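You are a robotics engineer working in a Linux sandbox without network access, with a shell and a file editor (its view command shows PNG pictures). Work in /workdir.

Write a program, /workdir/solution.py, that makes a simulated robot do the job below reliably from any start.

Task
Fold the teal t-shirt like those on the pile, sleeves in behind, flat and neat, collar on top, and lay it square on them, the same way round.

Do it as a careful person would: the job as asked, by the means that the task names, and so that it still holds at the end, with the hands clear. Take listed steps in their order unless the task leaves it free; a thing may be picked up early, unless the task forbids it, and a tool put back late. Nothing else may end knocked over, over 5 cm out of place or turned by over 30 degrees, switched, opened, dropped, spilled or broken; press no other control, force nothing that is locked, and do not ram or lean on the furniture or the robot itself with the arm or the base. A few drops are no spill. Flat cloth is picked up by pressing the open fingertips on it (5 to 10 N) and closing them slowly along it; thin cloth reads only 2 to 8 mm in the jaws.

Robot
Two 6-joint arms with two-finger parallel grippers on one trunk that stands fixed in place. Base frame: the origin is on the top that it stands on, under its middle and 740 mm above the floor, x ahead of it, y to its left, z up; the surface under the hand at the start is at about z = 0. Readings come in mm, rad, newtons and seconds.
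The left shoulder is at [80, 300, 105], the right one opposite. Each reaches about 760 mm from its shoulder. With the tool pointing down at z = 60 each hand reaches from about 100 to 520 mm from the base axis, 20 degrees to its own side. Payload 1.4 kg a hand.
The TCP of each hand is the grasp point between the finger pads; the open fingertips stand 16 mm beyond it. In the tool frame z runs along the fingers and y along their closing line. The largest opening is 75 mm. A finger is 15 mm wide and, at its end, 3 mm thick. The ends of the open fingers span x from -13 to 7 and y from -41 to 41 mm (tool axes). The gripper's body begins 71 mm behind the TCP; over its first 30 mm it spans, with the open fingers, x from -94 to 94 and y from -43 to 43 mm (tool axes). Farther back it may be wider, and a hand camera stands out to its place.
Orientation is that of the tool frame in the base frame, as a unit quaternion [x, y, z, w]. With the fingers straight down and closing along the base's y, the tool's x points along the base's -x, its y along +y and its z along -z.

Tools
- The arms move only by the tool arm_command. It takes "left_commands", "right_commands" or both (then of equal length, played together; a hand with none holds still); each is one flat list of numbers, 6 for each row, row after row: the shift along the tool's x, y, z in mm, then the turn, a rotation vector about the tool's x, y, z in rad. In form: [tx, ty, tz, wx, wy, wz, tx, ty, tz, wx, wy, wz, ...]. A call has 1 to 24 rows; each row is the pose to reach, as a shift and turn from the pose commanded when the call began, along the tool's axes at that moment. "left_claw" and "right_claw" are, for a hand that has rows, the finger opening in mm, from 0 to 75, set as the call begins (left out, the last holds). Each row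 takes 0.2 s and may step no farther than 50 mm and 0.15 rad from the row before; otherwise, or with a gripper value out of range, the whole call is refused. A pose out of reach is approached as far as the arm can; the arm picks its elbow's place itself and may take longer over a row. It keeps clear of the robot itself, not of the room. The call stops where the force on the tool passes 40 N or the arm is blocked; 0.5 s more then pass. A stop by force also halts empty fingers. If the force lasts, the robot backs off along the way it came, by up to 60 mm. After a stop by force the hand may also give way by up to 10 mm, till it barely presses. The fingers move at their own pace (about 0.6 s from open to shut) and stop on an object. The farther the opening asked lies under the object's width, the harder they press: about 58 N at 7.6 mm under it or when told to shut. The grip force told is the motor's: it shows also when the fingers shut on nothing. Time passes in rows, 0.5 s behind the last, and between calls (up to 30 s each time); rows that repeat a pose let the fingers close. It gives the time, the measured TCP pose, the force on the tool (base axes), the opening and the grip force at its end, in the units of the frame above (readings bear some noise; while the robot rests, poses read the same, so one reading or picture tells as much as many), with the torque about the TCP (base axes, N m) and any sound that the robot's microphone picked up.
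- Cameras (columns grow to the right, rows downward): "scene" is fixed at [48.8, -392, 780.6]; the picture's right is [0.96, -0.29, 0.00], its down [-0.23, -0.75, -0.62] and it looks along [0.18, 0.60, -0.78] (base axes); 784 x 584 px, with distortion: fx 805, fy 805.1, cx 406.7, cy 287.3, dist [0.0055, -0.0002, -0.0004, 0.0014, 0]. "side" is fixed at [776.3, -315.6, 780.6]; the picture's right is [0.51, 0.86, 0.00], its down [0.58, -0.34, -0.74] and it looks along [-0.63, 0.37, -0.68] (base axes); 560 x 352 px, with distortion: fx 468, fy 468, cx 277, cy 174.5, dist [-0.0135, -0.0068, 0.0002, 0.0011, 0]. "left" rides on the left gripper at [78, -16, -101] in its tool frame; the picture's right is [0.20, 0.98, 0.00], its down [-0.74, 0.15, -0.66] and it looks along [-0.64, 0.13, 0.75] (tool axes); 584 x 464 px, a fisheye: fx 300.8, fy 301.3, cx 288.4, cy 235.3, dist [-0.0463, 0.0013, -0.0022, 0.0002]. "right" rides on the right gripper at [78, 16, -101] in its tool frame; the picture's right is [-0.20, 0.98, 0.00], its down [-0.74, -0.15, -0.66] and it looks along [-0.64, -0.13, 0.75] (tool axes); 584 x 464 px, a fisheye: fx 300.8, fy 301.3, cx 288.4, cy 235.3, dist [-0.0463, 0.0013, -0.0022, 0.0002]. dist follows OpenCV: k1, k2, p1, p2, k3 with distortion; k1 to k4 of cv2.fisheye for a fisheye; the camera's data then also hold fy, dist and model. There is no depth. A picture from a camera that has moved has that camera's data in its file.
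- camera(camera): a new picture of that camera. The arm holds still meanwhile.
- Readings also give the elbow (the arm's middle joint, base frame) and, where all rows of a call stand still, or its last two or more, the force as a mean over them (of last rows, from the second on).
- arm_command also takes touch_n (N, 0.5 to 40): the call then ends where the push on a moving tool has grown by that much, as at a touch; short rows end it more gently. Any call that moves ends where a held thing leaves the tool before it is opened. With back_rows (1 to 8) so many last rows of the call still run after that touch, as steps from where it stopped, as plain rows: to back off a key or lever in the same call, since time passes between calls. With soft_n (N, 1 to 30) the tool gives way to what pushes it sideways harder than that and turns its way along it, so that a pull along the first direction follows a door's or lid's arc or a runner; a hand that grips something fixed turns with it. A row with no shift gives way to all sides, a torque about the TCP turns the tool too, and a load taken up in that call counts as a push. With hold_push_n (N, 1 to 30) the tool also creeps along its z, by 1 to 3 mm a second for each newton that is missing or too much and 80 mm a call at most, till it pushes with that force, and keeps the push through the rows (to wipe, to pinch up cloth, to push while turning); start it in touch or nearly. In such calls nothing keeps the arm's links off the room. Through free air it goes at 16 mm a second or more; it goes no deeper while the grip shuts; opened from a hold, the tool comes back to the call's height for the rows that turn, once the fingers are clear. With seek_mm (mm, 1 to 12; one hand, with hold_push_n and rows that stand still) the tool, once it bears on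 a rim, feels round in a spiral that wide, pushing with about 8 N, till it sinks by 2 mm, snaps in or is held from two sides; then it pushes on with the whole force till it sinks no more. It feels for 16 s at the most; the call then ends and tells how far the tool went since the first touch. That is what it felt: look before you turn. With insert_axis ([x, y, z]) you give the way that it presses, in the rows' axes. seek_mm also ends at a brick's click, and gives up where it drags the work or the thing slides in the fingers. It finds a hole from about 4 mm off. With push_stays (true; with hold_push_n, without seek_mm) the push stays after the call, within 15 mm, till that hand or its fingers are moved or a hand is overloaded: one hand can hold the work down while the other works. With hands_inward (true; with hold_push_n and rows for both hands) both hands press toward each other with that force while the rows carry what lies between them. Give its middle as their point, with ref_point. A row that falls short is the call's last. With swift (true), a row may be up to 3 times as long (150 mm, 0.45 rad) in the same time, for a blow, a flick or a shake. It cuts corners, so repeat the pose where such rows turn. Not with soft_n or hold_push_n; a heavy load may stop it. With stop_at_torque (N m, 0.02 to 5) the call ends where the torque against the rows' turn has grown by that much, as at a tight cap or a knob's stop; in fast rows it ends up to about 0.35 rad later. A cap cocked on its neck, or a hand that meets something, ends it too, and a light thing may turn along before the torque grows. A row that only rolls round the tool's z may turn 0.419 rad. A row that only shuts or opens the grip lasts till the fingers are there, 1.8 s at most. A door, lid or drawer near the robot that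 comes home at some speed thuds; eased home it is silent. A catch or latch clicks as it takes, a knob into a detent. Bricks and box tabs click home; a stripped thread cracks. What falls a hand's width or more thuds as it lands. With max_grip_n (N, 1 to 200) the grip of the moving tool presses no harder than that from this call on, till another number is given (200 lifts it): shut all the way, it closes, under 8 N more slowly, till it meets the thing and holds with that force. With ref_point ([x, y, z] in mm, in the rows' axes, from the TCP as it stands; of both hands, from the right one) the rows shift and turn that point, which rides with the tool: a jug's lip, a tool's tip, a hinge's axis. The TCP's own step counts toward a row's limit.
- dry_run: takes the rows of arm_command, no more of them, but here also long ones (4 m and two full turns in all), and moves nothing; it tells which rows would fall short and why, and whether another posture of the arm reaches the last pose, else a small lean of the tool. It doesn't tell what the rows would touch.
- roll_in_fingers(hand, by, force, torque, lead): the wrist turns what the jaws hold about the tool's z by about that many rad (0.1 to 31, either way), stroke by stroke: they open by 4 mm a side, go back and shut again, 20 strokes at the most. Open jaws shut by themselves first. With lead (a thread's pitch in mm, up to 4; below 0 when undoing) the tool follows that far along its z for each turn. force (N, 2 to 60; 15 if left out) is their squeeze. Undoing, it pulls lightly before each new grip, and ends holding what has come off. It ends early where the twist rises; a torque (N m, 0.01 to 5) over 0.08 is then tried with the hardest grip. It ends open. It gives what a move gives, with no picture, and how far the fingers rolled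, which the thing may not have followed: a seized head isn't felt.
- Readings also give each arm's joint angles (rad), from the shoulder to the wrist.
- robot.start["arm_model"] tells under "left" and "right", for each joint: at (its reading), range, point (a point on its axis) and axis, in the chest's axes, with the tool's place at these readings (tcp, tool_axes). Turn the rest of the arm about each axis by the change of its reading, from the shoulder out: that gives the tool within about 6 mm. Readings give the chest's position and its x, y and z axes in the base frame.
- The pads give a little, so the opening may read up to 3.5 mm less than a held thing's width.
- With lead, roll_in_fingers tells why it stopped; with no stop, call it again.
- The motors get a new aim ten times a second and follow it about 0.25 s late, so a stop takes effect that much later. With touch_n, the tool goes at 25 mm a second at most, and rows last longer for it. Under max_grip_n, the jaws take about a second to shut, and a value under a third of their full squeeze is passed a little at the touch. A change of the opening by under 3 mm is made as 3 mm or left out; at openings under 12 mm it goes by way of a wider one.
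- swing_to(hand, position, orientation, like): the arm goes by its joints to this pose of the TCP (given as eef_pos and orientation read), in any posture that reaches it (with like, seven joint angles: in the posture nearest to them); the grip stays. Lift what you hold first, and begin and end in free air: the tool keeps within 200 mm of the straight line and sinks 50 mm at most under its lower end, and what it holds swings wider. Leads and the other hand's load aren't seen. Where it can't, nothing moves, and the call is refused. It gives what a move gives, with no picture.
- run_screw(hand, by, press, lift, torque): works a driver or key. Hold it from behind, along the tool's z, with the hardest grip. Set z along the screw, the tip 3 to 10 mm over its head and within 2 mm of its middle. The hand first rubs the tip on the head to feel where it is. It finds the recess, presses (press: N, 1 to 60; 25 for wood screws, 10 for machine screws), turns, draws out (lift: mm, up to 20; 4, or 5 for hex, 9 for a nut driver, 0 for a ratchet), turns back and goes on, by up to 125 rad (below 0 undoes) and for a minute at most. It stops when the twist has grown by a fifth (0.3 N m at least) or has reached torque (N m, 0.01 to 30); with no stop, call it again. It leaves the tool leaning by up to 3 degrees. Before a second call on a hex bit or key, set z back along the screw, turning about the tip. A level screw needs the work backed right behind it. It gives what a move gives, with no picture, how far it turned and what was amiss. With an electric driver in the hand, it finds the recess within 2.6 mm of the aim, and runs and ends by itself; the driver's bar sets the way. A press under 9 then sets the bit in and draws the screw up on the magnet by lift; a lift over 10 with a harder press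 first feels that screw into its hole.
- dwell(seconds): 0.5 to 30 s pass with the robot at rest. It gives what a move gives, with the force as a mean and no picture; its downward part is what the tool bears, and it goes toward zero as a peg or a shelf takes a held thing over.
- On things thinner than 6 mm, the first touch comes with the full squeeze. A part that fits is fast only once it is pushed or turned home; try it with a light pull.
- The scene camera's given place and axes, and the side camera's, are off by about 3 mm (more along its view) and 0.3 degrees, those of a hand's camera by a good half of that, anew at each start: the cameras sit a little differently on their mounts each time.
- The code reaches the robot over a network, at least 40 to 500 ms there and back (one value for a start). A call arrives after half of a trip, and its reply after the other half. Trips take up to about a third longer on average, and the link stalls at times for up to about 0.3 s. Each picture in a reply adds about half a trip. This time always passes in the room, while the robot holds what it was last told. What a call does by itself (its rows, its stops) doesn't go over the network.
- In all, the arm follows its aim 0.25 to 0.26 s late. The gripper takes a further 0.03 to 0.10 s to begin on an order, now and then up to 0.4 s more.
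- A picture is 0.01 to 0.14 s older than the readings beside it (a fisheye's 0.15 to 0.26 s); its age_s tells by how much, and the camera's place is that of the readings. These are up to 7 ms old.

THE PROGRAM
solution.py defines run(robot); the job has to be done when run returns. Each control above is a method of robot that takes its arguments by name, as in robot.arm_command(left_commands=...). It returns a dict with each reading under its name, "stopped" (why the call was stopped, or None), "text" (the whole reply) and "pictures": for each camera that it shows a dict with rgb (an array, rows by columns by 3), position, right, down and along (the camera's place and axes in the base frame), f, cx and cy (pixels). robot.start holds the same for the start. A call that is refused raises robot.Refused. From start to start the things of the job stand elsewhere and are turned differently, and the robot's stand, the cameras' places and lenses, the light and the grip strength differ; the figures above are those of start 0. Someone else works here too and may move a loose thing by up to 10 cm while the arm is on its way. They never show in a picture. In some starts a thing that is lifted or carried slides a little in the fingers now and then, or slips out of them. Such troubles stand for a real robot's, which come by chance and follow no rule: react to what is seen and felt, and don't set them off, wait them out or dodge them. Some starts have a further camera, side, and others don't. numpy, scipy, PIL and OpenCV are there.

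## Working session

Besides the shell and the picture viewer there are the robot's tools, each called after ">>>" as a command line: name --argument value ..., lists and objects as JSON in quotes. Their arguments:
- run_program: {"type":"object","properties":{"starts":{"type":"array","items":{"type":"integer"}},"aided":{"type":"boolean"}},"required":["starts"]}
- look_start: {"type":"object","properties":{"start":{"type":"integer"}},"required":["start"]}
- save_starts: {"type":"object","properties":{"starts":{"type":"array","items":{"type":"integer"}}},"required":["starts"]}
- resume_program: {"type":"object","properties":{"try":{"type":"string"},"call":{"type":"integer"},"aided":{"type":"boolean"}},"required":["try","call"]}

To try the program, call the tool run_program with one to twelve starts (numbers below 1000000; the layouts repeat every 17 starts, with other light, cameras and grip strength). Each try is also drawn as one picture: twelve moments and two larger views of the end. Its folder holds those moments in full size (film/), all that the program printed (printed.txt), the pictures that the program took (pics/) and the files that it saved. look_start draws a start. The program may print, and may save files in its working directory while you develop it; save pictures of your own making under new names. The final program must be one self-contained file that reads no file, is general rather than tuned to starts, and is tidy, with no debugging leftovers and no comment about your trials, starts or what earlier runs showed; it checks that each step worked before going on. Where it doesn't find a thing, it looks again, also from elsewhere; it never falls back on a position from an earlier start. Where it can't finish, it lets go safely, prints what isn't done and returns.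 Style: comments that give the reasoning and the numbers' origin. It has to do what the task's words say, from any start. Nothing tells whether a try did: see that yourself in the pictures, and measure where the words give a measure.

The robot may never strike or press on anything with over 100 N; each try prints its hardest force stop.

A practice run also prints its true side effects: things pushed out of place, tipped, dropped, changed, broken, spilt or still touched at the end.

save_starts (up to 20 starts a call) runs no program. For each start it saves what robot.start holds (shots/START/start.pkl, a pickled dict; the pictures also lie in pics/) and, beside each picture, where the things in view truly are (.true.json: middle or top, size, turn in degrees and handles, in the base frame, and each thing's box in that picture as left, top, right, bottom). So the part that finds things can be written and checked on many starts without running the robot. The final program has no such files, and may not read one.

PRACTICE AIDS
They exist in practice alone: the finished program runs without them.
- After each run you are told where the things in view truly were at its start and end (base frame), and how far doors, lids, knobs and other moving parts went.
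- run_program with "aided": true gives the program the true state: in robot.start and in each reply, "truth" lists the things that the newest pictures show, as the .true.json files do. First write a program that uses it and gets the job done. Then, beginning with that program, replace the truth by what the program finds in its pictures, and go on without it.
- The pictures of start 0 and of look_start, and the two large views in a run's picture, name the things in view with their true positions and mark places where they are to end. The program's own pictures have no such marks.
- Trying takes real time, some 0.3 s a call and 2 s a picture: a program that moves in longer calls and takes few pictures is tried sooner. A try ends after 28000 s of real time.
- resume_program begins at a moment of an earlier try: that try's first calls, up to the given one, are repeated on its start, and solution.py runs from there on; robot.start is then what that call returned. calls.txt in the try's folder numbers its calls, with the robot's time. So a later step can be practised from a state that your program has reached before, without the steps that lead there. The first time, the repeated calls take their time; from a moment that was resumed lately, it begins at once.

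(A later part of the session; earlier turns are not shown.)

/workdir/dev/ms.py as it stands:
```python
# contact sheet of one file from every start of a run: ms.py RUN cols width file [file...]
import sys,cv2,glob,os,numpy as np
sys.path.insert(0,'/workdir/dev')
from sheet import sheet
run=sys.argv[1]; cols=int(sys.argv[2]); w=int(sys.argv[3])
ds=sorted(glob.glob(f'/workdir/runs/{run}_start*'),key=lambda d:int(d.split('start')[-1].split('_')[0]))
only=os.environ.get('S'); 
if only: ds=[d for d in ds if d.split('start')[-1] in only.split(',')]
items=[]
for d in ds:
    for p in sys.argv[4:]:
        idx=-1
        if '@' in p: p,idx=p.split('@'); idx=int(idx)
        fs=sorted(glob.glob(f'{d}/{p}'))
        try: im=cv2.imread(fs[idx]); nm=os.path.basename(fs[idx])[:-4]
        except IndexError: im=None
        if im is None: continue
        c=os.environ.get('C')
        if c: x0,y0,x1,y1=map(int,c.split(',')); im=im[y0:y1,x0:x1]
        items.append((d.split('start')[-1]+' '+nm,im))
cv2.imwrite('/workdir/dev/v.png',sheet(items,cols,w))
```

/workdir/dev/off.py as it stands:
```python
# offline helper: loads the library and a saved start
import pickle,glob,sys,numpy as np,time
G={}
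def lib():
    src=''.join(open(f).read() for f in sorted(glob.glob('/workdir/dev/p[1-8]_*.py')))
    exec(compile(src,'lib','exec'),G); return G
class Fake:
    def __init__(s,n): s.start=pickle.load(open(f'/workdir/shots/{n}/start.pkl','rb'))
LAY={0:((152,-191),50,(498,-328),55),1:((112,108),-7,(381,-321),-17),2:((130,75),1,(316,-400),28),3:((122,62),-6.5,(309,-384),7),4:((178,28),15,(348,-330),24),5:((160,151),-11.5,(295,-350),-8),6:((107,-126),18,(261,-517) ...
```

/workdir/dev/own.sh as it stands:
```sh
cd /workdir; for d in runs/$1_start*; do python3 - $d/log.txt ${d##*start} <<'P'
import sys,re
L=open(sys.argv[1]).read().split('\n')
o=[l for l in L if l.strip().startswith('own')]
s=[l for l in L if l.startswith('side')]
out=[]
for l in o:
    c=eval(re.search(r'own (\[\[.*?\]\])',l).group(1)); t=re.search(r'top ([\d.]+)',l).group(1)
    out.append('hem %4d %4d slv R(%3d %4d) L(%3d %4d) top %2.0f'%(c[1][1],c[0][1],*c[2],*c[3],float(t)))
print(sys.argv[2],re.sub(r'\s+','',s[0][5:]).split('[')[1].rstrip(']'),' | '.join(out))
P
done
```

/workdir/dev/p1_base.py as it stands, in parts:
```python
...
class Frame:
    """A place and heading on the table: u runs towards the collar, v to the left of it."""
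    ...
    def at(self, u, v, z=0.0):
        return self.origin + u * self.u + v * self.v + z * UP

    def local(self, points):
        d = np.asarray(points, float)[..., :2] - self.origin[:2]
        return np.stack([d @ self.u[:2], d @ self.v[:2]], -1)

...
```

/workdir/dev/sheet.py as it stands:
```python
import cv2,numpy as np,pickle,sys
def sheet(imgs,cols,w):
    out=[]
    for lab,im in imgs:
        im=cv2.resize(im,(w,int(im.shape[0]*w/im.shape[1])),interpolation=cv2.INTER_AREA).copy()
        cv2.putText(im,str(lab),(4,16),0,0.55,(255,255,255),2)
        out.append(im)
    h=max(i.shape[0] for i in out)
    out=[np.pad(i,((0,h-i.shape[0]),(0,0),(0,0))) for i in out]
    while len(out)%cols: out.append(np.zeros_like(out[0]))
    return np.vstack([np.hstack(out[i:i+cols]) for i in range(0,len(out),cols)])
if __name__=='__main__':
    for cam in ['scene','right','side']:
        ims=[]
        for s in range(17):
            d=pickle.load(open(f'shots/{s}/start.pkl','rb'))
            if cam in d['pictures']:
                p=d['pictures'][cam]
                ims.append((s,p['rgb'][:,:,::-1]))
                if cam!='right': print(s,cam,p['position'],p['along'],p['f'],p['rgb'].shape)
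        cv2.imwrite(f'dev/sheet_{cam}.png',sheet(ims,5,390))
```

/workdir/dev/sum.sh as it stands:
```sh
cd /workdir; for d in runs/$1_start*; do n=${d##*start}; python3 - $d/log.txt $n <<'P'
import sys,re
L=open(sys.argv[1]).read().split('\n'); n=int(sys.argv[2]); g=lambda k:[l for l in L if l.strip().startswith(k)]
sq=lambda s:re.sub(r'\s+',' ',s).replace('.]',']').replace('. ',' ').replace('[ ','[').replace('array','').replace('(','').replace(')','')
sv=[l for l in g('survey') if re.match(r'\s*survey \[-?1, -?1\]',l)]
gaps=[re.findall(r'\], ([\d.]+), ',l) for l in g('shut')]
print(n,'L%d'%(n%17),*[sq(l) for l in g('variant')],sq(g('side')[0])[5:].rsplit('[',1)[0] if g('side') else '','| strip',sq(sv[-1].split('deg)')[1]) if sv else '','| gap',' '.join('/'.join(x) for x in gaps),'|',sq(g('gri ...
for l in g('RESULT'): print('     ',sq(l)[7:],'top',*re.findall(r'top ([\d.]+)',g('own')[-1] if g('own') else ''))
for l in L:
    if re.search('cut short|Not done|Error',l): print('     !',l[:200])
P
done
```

```bash
cd /workdir/dev; sh sum.sh 036 | cut -c1-210; sh own.sh 036 | cut -c1-220; python3 ms.py 036 4 400 end.png
```

```text
751 L3 variant 0 -1 [-0 -60] 5.0  | strip  85.67648 88.3 [[-68., -101], [67., 88]] | gap 4.2/3.8 4.0/4.0 7.0 |  flip 1 pitch -6 10 40 60 30 20 20 0 -10
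      [-111.4 -82.5] [120.4 116.8] near [[-103.0, -75.0], [-105.0, 79.0]] turn 6.3 match 83.9 out 0 119.4 top 85.0
754 L6 variant 0 1 [-0 30] 5.0  | strip  89.244446 89.9 [[70., 96], [-69., -97]] | gap 4.1/4.3 2.9/3.8 6.7 |  flip -1 pitch 0 0 20 30 40 30 20 40 40
      [-117.2 -103.6] [115.5 99.8] near [[-112.0, -81.0], [-106.0, 82.0]] turn -0.1 match 93.9 out 0 118.7 top 82.0
762 L14 variant 0 -1 [-0 -120] 5.0  | strip  72.23887 90.8 [[-49., -105], [45., 94]] | gap 4.2/3.6 3.4/3.9 7.5 |  flip 1 pitch 6 0 30 50/5 30 30 20 40 30
      [-112.8 -82.9] [115 101.4] near [[-110.0, -69.0], [-97.0, 78.0]] turn 2.4 match 73.3 out 5 120.7 top 84.0
768 L3 variant 1 -1 [-0 -90] 25.0  | strip  83.184204 88.5 [[-79., -93], [78., 93]] | gap 4.2/3.6 3.0/3.3 4.5 |  flip -1 pitch 0 0 20 30 40 30 20 30 20
      [-116 -101.8] [110.6 88.2] near [[-100.0, -95.0], [-103.0, 75.0]] turn -1.4 match 75.6 out 7 134.5 top 85.0
771 L6 variant 1 1 [0 30] 5.0  | strip  75.75779 83.4 [[82., 83], [-83., -82]] | gap 4.3/4.3 1.9/2.7 4.1 3.5 |  flip -1 pitch 0 0 20 30 30 30 20 40 40
      [-110.3 -94.7] [119.1 119.8] near [[-111.0, -82.0], [-101.0, 77.0]] turn 6.4 match 78.5 out 0 115.1 top 87.0
     ! Not done: the packet's size is over 25 mm from the pile's; an edge is over 25 mm from the pile's
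779 L14 variant 1 -1 [0 -120] 5.0  | strip  85.15029 86.5 [[-80., -96], [83., 89]] | gap 3.3/3.5 3.7/3.5 7.9 |  flip 1 pitch 6 0 30 60 30 30 20 40 30
      [-115 -104.4] [126.5 94.8] near [[-103.0, -94.0], [-101.0, 65.0]] turn -4.0 match 73.3 out 3 111.7 top 97.0
785 L3 variant 2 -1 [0 -60] 5.0  | strip  73.6197 84.5 [[-68., -79], [67., 85]] | gap 3.6/3.3 3.3/3.0 8.6 |  flip 1 pitch -6 10 40 60 30 20 20 0 -10
      [-111.7 -82.6] [115.1 89.4] near [[-101.0, -77.0], [-107.0, 65.0]] turn 1.5 match 89.1 out 0 124.3 top 88.0
788 L6 variant 2 1 [0 30] 5.0  | strip  86.08424 87.0 [[77., 92], [-77., -87]] | gap 4.3/3.8 3.8/3.5 5.4 |  flip -1 pitch 0 0 20 30 30 30 20 40 40
      [-123 -98.3] [113 104] near [[-119.0, -71.0], [-105.0, 88.0]] turn 2.2 match 87.3 out 0 119.7 top 80.0
796 L14 variant 2 -1 [0 -120] 5.0  | strip  71.76342 91.7 [[-55., -98], [51., 94]] | gap 3.9/3.4 3.1/3.6 8.1 |  flip 1 pitch 6 0 30 60 30 30 20 40 30
      [-115.8 -81.4] [116.7 98.4] near [[-107.0, -74.0], [-112.0, 68.0]] turn 2.6 match 72.3 out 0 124.5 top 83.0
802 L3 variant 3 -1 [0 -90] 25.0  | strip  83.064964 85.2 [[-77., -90], [80., 92]] | gap 4.4/3.5 3.0/4.1 6.4 |  flip -1 pitch 0 0 20 30 40 30 20 30 20
      [-122.9 -100.4] [118.7 92.8] near [[-124.0, -92.0], [-92.0, 58.0]] turn 8.0 match 89.3 out 0 128.7 top 99.0
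805 L6 variant 3 1 [0 30] 5.0  | strip  85.009094 83.6 [[80., 95], [-78., -93]] | gap 3.0/3.4 2.4/3.5 6.0 |  flip -1 pitch 0 0 20 30 30 30 20 40 40
      [-128.9 -109.8] [123.4 84.7] near [[-120.0, -89.0], [-107.0, 69.0]] turn -3.6 match 89.0 out 0 119.2 top 82.0
813 L14 variant 3 -1 [0 -120] 5.0  | strip  83.426216 82.3 [[-84., -96], [81., 98]] | gap 4.3/3.2 3.5/3.8 3.5 |  flip 1 pitch 6 0 30 60 30 30 20 30 20
      [-105.2 -93.5] [134.1 113.9] near [[-104.0, -38.0], [-96.0, 80.0]] turn 4.7 match 65.9 out 5 112.8 top 91.0
751 -0.-60.]5.0 hem   25  166 slv R(368   56) L(343  253) top 18 | hem   20  -12 slv R(374   49) L(374  -31) top 24 | hem   11   -7 slv R( 65   42) L( 72  -33) top 85
754 -0.30.]5.0 hem -164  -13 slv R(348 -253) L(374  -49) top 22 | hem   10    4 slv R(373   40) L(370  -46) top 24 | hem    1   -6 slv R( 68   35) L( 62  -31) top 82
762 -0.-120.]5.0 hem   29  165 slv R(371   57) L(347  254) top 22 | hem   42  -11 slv R(375   51) L(376  -39) top 33 | hem   13  -12 slv R( 61   54) L( 65  -19) top 84
768 -0.-90.]25.0 hem  -12  166 slv R(359   55) L(347  250) top 20 | hem  -21   13 slv R(362   29) L(365  -11) top 27 | hem  -26    5 slv R( 66   11) L( 54  -36) top 85
771 0.30.]5.0 hem -167   26 slv R(345 -254) L(360  -41) top 25 | hem  -24   32 slv R(374   11) L(360  -62) top 27 | hem  -58    0 slv R( 61   35) L( 80   16) top 87
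779 0.-120.]5.0 hem   -2  166 slv R(367   46) L(344  253) top 20 | hem   -5   26 slv R(360   46) L(364  -27) top 31 | hem  -35   71 slv R( 60   21) L( 83  -21) top 97
785 0.-60.]5.0 hem    8  166 slv R(369   24) L(348  250) top 21 | hem   -1  -11 slv R(374   31) L(377  -21) top 34 | hem   -7  -13 slv R( 49   37) L( 70  -38) top 88
788 0.30.]5.0 hem -164    2 slv R(345 -255) L(374  -41) top 26 | hem    0    5 slv R(366   28) L(370  -52) top 31 | hem  -37   13 slv R( 49   47) L( 54  -33) top 80
796 0.-120.]5.0 hem   25  173 slv R(369   61) L(349  259) top 19 | hem   37  -13 slv R(379   66) L(377  -51) top 30 | hem   30  -11 slv R( 57   67) L( 69  -40) top 83
802 0.-90.]25.0 hem   -4  163 slv R(382   -5) L(356  245) top 21 | hem   -3   14 slv R(383    6) L(373  -46) top 24 | hem   -8   12 slv R( 54   33) L(114   -1) top 99
805 0.30.]5.0 hem -168   33 slv R(345 -254) L(358  -47) top 26 | hem  -18   34 slv R(383   30) L(362  -50) top 28 | hem  -26   33 slv R( 76   20) L( 55  -35) top 82
813 0.-120.]5.0 hem   -2  156 slv R(378  -27) L(347  247) top 20 | hem   -6   33 slv R(382  -26) L(360  -42) top 24 | hem    0   41 slv R( 89  -24) L(104   25) top 91
```

View /workdir/dev/v.png

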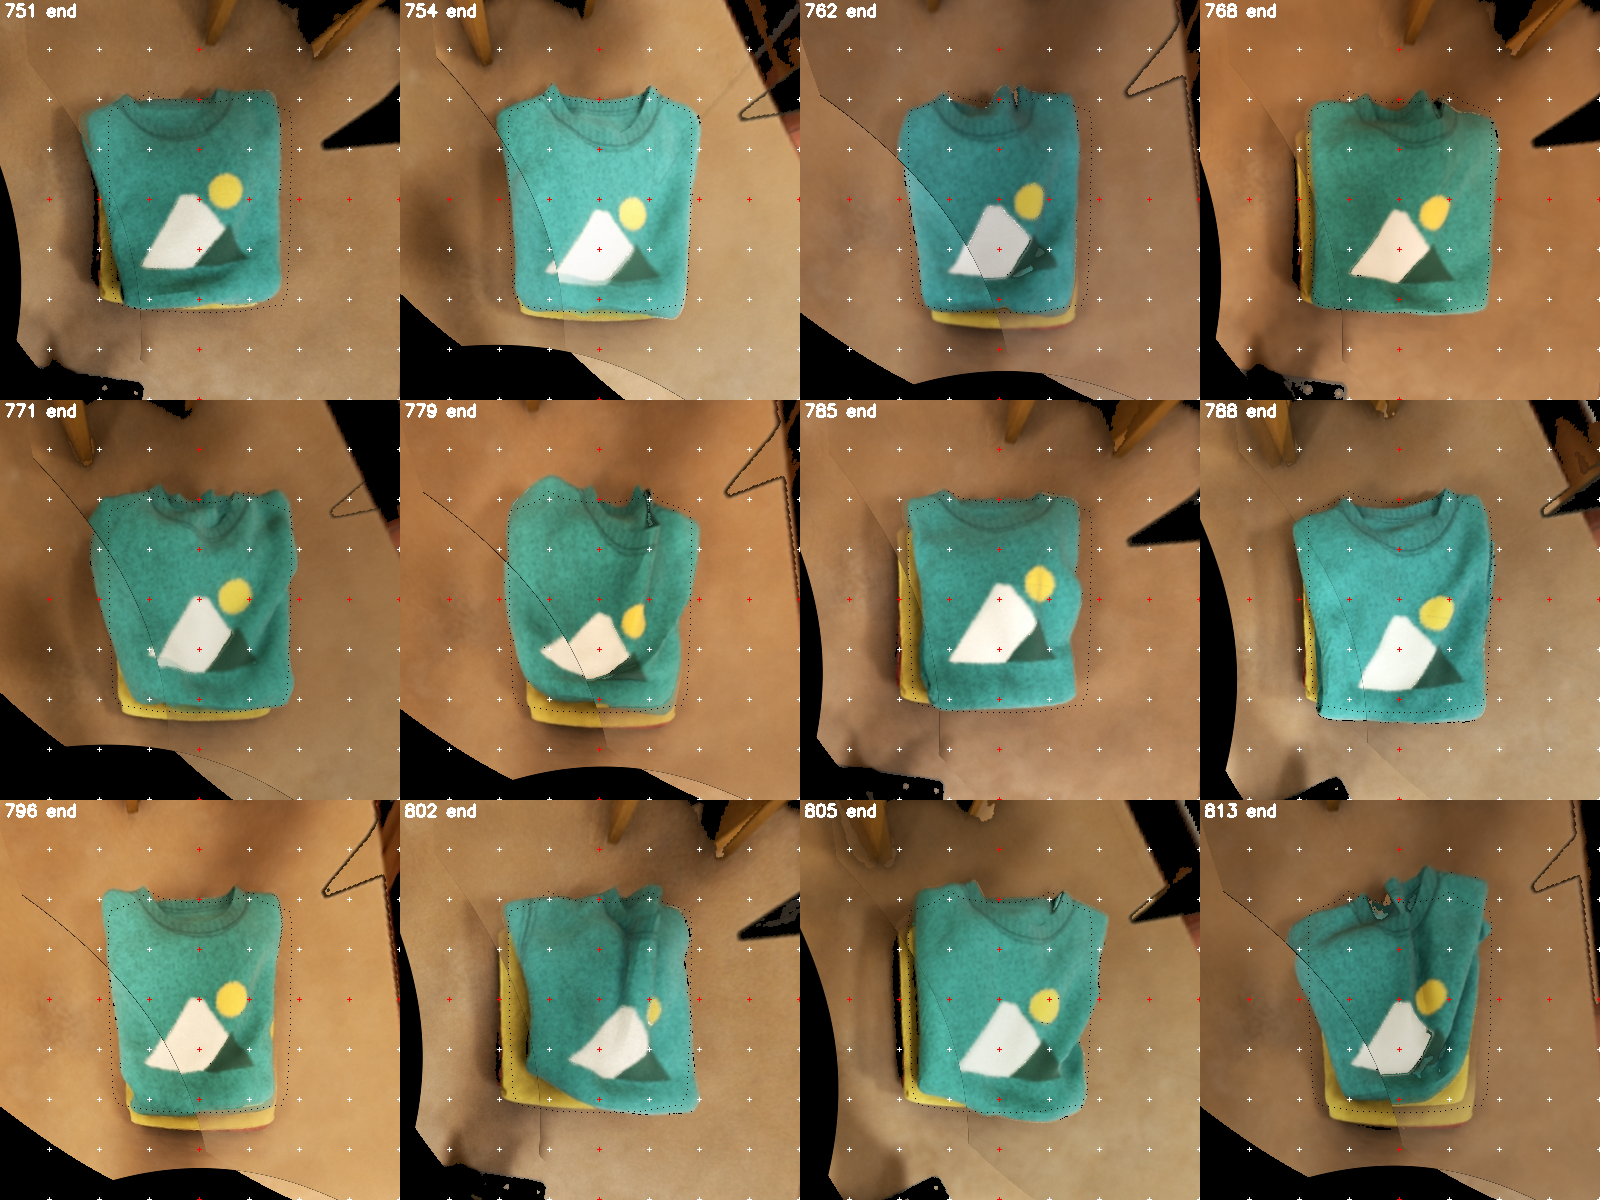

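```bash
cd /workdir/dev; S=762,796,785,788 C=10,20,430,540 python3 ms.py 036 4 400 a0.png a1.png; grep -h "survey\|^side" ../runs/036_start{762,796,785,788}/log.txt | grep -v "survey \[\] " | cut -c1-150
```

```text
side -1 [  -0. -120.] 5.0 [73.5 94. ] 14.8
  survey [-1] (130, 22, -15.2 deg) 82.80893 85.0 [array([-59., -93.])]
side 1 [-0.  0.] 0.0 [78.3 93.1] 48.7
  survey [-1, 1] (135, 50, -16.9 deg) 72.23887 90.8 [array([ -49., -105.]), array([45., 94.])]
  survey [-1] (141, 66, -19.3 deg) 9.058184 59.1 [array([ -64., -105.])]
side -1 [   0. -120.] 5.0 [73.5 94. ] 15.1
  survey [-1] (123, 16, -14.3 deg) 82.14976 83.5 [array([-64., -93.])]
side 1 [-0.  0.] 0.0 [74.7 93.2] 49.5
  survey [-1, 1] (122, 29, -13.4 deg) 71.76342 91.7 [array([-55., -98.]), array([51., 94.])]
  survey [-1] (125, -84, -2.3 deg) 8.865374 38.2 [array([-53.])]
side -1 [  0. -60.] 5.0 [73.5 94. ] 13.5
  survey [-1] (116, -29, -1.6 deg) 86.51922 87.5 [array([-71., -85.])]
side 1 [0. 0.] 0.0 [69.8 99. ] 54.7
  survey [-1, 1] (112, -20, -0.8 deg) 73.6197 84.5 [array([-68., -79.]), array([67., 85.])]
  survey [-1] (113, -21, -1.0 deg) 10.235844 55.7 [array([-68., -77.])]
side 1 [ 0. 30.] 5.0 [73.5 94. ] 15.1
  survey [1] (100, -106, 22.6 deg) 90.17199 90.5 [array([ 66., 103.])]
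side -1 [-0.  0.] 0.0 [73.2 86.5] 48.6
  survey [1, -1] (105, -113, 22.4 deg) 86.08424 87.0 [array([77., 92.]), array([-77., -87.])]
  survey [1] (80, -37, 19.3 deg) 21.006702 61.2 [array([ 1., 40.])]
```

View /workdir/dev/v.png

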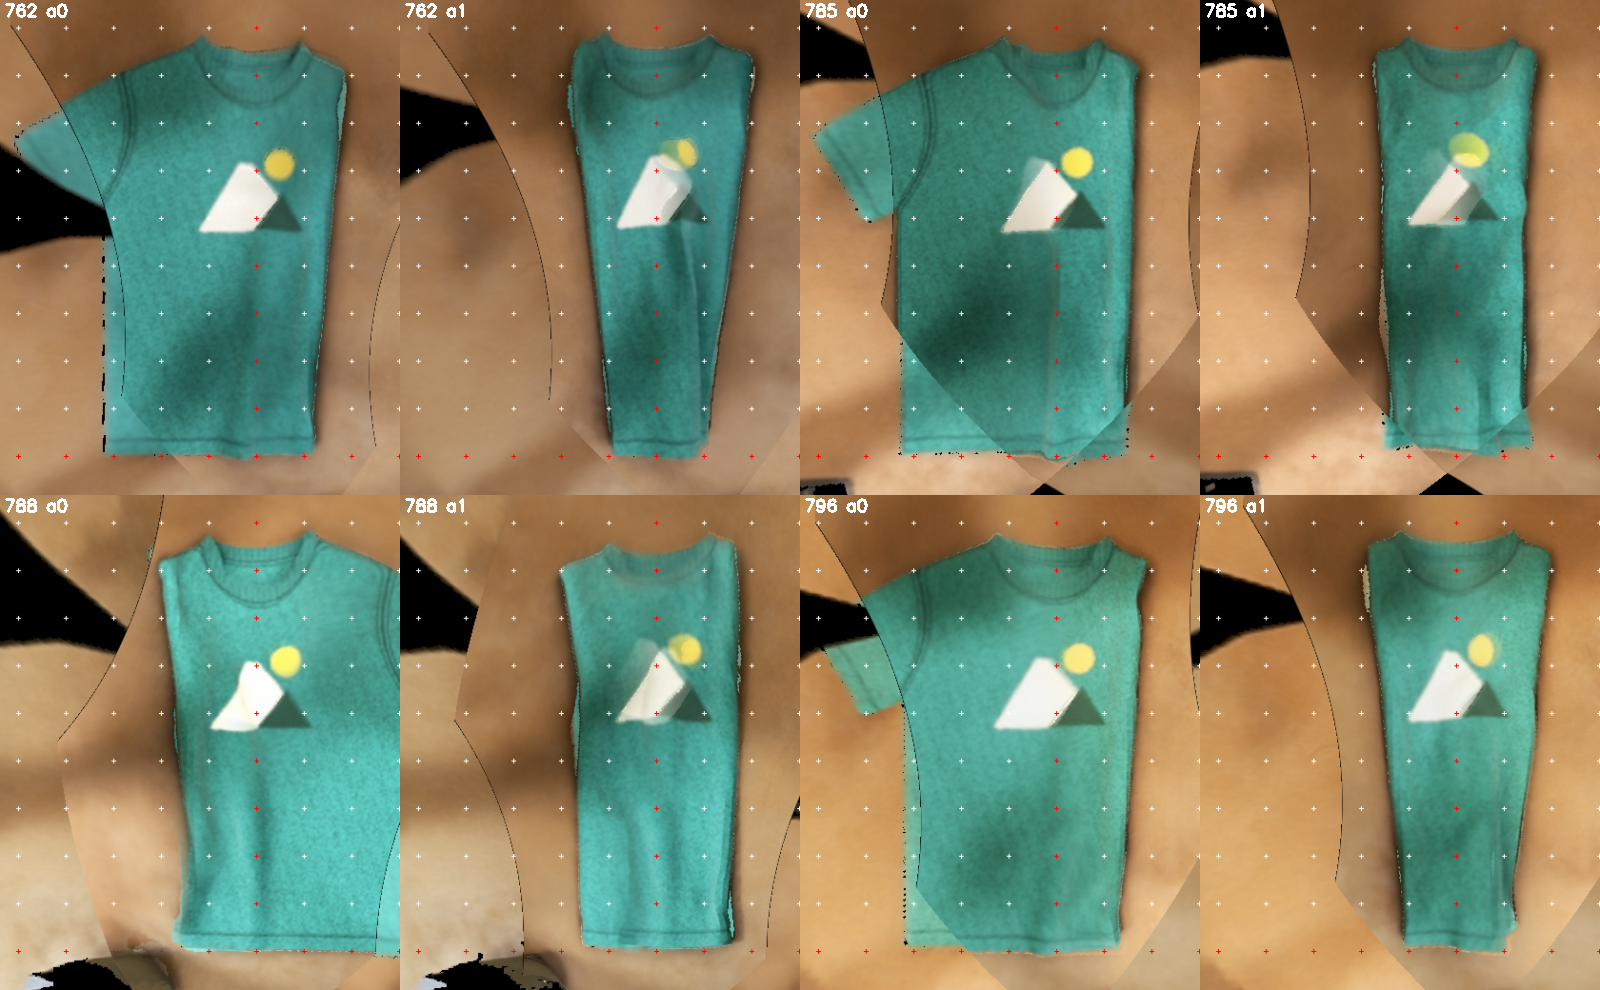

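```bash
cd /workdir/dev; cat > t27.py <<'E'
import sys,re,glob,numpy as np
from off import lib
G=lib(); Frame=G['Frame']
num=lambda s:[float(x) for x in re.findall(r'-?\d+\.?\d*',s)]
for run in sys.argv[1:]:
  for d in sorted(glob.glob(f'/workdir/runs/{run}_start*')):
    L=[l.strip() for l in open(d+'/log.txt')]; n=int(d.split('start')[-1])
    try:
        s1=[l for l in L if re.match(r'survey \[-?1\] ',l)][0]; s2=[l for l in L if re.match(r'survey \[-?1, -?1\]',l)][0]
    except IndexError: continue
    a=num(s1); b=num(s2); side=a[0]; f1=Frame(a[1:3],np.radians(a[3])); f2=Frame(b[2:4],np.radians(b[4]))
    sd=[l for l in L if l.startswith('side')]; p1=num(sd[0])[4:6]; p2=num(sd[1])[4:6]
    w1=np.array(a[6:8])*side
    e=lambda v:np.array([f1.local(f2.at(u,x))[1] for u,x in zip((0,424),v)])
    first=e(b[7:9])*side; second=-e(b[9:11])*side
    line=lambda p:np.interp([0,424],[50-335,385+335],[2*p[0]-p[1],2*p[1]-p[0]])
    nk=[num(re.search(r'neck (\[.*?\])',l).group(1)) for l in L if l.startswith('own')]
    pl=[l for l in L if l.startswith('plan')][1]; dn=[l for l in L if l.startswith('down')][1]
    print(n,'L%2d'%(n%17),'first-pinch',(w1-line(p1)).round(),'first moved',(first-w1).round(),'second-pinch',(second-line(p2)).round(),'neck',nk[0],nk[1],re.findall(r"'(\w)\w+', \d+, \[.*?\], (-?\d+), (\d+)",pl))
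E
python3 t27.py 032 033 034 036 | tr -d "'" | sed 's/\.0//g; s/\.//g'
```

```text
615 L 3 first-pinch [-4 -3] first moved [-15 -16] second-pinch [12 15] neck [432, 2] [433, 1] [(r, 17, 0), (l, 17, 20)]
616 L 4 first-pinch [-8 -7] first moved [ -6 -16] second-pinch [ 7 10] neck [427, 6] [428, -2] [(r, 23, 0), (l, 23, 20)]
618 L 6 first-pinch [-13  -7] first moved [-6 -6] second-pinch [ 7 11] neck [428, 9] [427, -6] [(r, 20, 0), (l, 20, 10)]
632 L 3 first-pinch [ 1 -5] first moved [-13  -9] second-pinch [7 5] neck [428, 7] [430, 2] [(r, 23, 0), (l, 23, 10)]
633 L 4 first-pinch [ -5 -12] first moved [ -4 -11] second-pinch [ 3 16] neck [423, 6] [430, -2] [(r, 24, 0), (l, 24, 20)]
635 L 6 first-pinch [ -9 -14] first moved [-18  -1] second-pinch [7 5] neck [430, 13] [439, -8] [(r, 22, 0), (l, 22, 10)]
649 L 3 first-pinch [-0 -3] first moved [-12  -8] second-pinch [15  8] neck [431, -3] [435, 7] [(r, 22, 0), (l, 22, 10)]
650 L 4 first-pinch [ -9 -10] first moved [ -5 -12] second-pinch [ 4 10] neck [431, 5] [433, -3] [(r, 29, 0), (l, 29, 10)]
652 L 6 first-pinch [-12  -9] first moved [ -7 -10] second-pinch [ 1 12] neck [429, 12] [425, -15] [(r, 21, 0), (l, 21, 10)]
666 L 3 first-pinch [-10  -5] first moved [-18  -9] second-pinch [ 9 14] neck [428, 11] [431, 3] [(r, 24, 0), (l, 24, 10)]
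667 L 4 first-pinch [-8 -7] first moved [-15  -5] second-pinch [-1 12] neck [426, 6] [431, -3] [(r, 26, 0), (l, 26, 20)]
669 L 6 first-pinch [ -7 -18] first moved [-5 -1] second-pinch [4 8] neck [430, 11] [425, -10] [(r, 23, 0), (l, 23, 10)]
620 L 8 first-pinch [ 7 -7] first moved [-8 -0] second-pinch [14  7] neck [425, 10] [425, -2] [(r, 26, 0), (l, 26, 10)]
625 L13 first-pinch [-1 -4] first moved [ -7 -15] second-pinch [ 5 12] neck [431, -7] [428, -19] [(r, 43, 0), (l, 43, 0)]
628 L16 first-pinch [-8 -3] first moved [-10  -3] second-pinch [3 6] neck [431, 0] [435, 1] [(r, 5, 20), (l, 5, 44)]
637 L 8 first-pinch [  7 -11] first moved [ -3 -16] second-pinch [ 0 18] neck [429, 6] [434, -7] [(r, 25, 0), (l, 25, 10)]
642 L13 first-pinch [-5 -7] first moved [-11 -16] second-pinch [10 11] neck [431, 7] [433, 2] [(r, 49, 0), (l, 49, 0)]
645 L16 first-pinch [-11  -7] first moved [-13 -12] second-pinch [ 3 13] neck [426, 6] [432, -5] [(r, 5, 20), (l, 5, 44)]
654 L 8 first-pinch [-4 -6] first moved [ -6 -11] second-pinch [1 0] neck [429, 5] [429, 1] [(r, 21, 10), (l, 21, 28)]
659 L13 first-pinch [-4 -8] first moved [ -3 -17] second-pinch [ 0 12] neck [433, 1] [431, -7] [(r, 49, 0), (l, 49, 0)]
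662 L16 first-pinch [ 1 -7] first moved [-9 -9] second-pinch [-8 10] neck [432, 9] [434, -2] [(l, 18, 20), (r, 8, 28)]
671 L 8 first-pinch [-2  1] first moved [ -6 -16] second-pinch [6 6] neck [431, 2] [424, -2] [(r, 22, 0), (l, 22, 20)]
676 L13 first-pinch [ -1 -11] first moved [-24  -3] second-pinch [1 8] neck [429, 3] [434, -5] [(r, 50, 0), (l, 50, 0)]
679 L16 first-pinch [-0 -4] first moved [-30  -6] second-pinch [ 6 11] neck [430, 7] [435, -2] [(l, 17, 20), (r, 7, 28)]
688 L 8 first-pinch [  8 -10] first moved [-14 -12] second-pinch [5 0] neck [428, 7] [431, -1] [(r, 24, 0), (l, 24, 20)]
696 L16 first-pinch [-6 -2] first moved [-12 -15] second-pinch [9 5] neck [427, 3] [423, 6] [(r, 5, 28), (l, 5, 44)]
700 L 3 first-pinch [-1 -0] first moved [-12 -23] second-pinch [8 8] neck [431, 10] [438, 6] [(r, 21, 0), (l, 21, 20)]
705 L 8 first-pinch [ 8 -3] first moved [-18 -19] second-pinch [1 9] neck [427, 0] [430, -5] [(r, 24, 0), (l, 24, 20)]
713 L16 first-pinch [-5  6] first moved [ -6 -23] second-pinch [0 9] neck [429, 4] [433, 2] [(l, -4, 10), (r, -4, 36)]
717 L 3 first-pinch [-4 -3] first moved [-16 -11] second-pinch [ 7 12] neck [427, 1] [435, 0] [(r, 22, 0), (l, 22, 10)]
722 L 8 first-pinch [ 2 -0] first moved [-12 -11] second-pinch [1 8] neck [428, 6] [432, 3] [(r, 25, 0), (l, 25, 20)]
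730 L16 first-pinch [-7 -4] first moved [ -4 -13] second-pinch [3 8] neck [426, 0] [425, -1] [(l, 10, 20), (r, 0, 20)]
739 L 8 first-pinch [  0 -11] first moved [-10 -20] second-pinch [2 4] neck [427, 7] [430, -7] [(r, 20, 10), (l, 20, 28)]
747 L16 first-pinch [-6 -5] first moved [-17  -2] second-pinch [6 6] neck [425, 11] [427, -1] [(l, 26, 20), (r, 6, 28)]
751 L 3 first-pinch [-7  1] first moved [-5 -8] second-pinch [4 8] neck [429, 0] [434, 2] [(r, -179, 0), (l, 1, 20)]
754 L 6 first-pinch [-7 -4] first moved [ -9 -10] second-pinch [12 15] neck [433, -2] [429, 2] [(r, 20, 0), (l, 20, 44)]
762 L14 first-pinch [-11  -3] first moved [-38  -4] second-pinch [-3 15] neck [430, 6] [434, 1] [(l, -13, 0), (r, -13, 36)]
768 L 3 first-pinch [-2 -8] first moved [-9 -6] second-pinch [8 6] neck [425, 4] [429, -1] [(r, 21, 0), (l, 21, 10)]
771 L 6 first-pinch [-1 -0] first moved [ -2 -25] second-pinch [7 2] neck [428, 0] [433, -7] [(r, 22, 0), (l, 12, 36)]
779 L14 first-pinch [-3 -0] first moved [ -5 -16] second-pinch [ 9 12] neck [430, 2] [424, -6] [(l, -13, 0), (r, -13, 36)]
785 L 3 first-pinch [  1 -11] first moved [-12 -21] second-pinch [10 -3] neck [429, 9] [434, -5] [(r, 3, 0), (l, 3, 20)]
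788 L 6 first-pinch [-4  7] first moved [  3 -21] second-pinch [14  9] neck [432, -8] [428, -6] [(r, 20, 0), (l, 20, 44)]
796 L14 first-pinch [-6 -3] first moved [-21 -14] second-pinch [-9 18] neck [431, 9] [437, 3] [(l, -11, 0), (r, -11, 36)]
802 L 3 first-pinch [-3 -1] first moved [ -7 -20] second-pinch [ 6 14] neck [437, 0] [439, -7] [(r, 21, 0), (l, 21, 10)]
805 L 6 first-pinch [-0 -0] first moved [-2 -7] second-pinch [0 6] neck [430, -1] [432, -5] [(r, 22, 0), (l, 12, 36)]
813 L14 first-pinch [-5  1] first moved [  3 -17] second-pinch [ 3 23] neck [433, 0] [436, 0] [(l, -13, 0), (r, -13, 44)]
```

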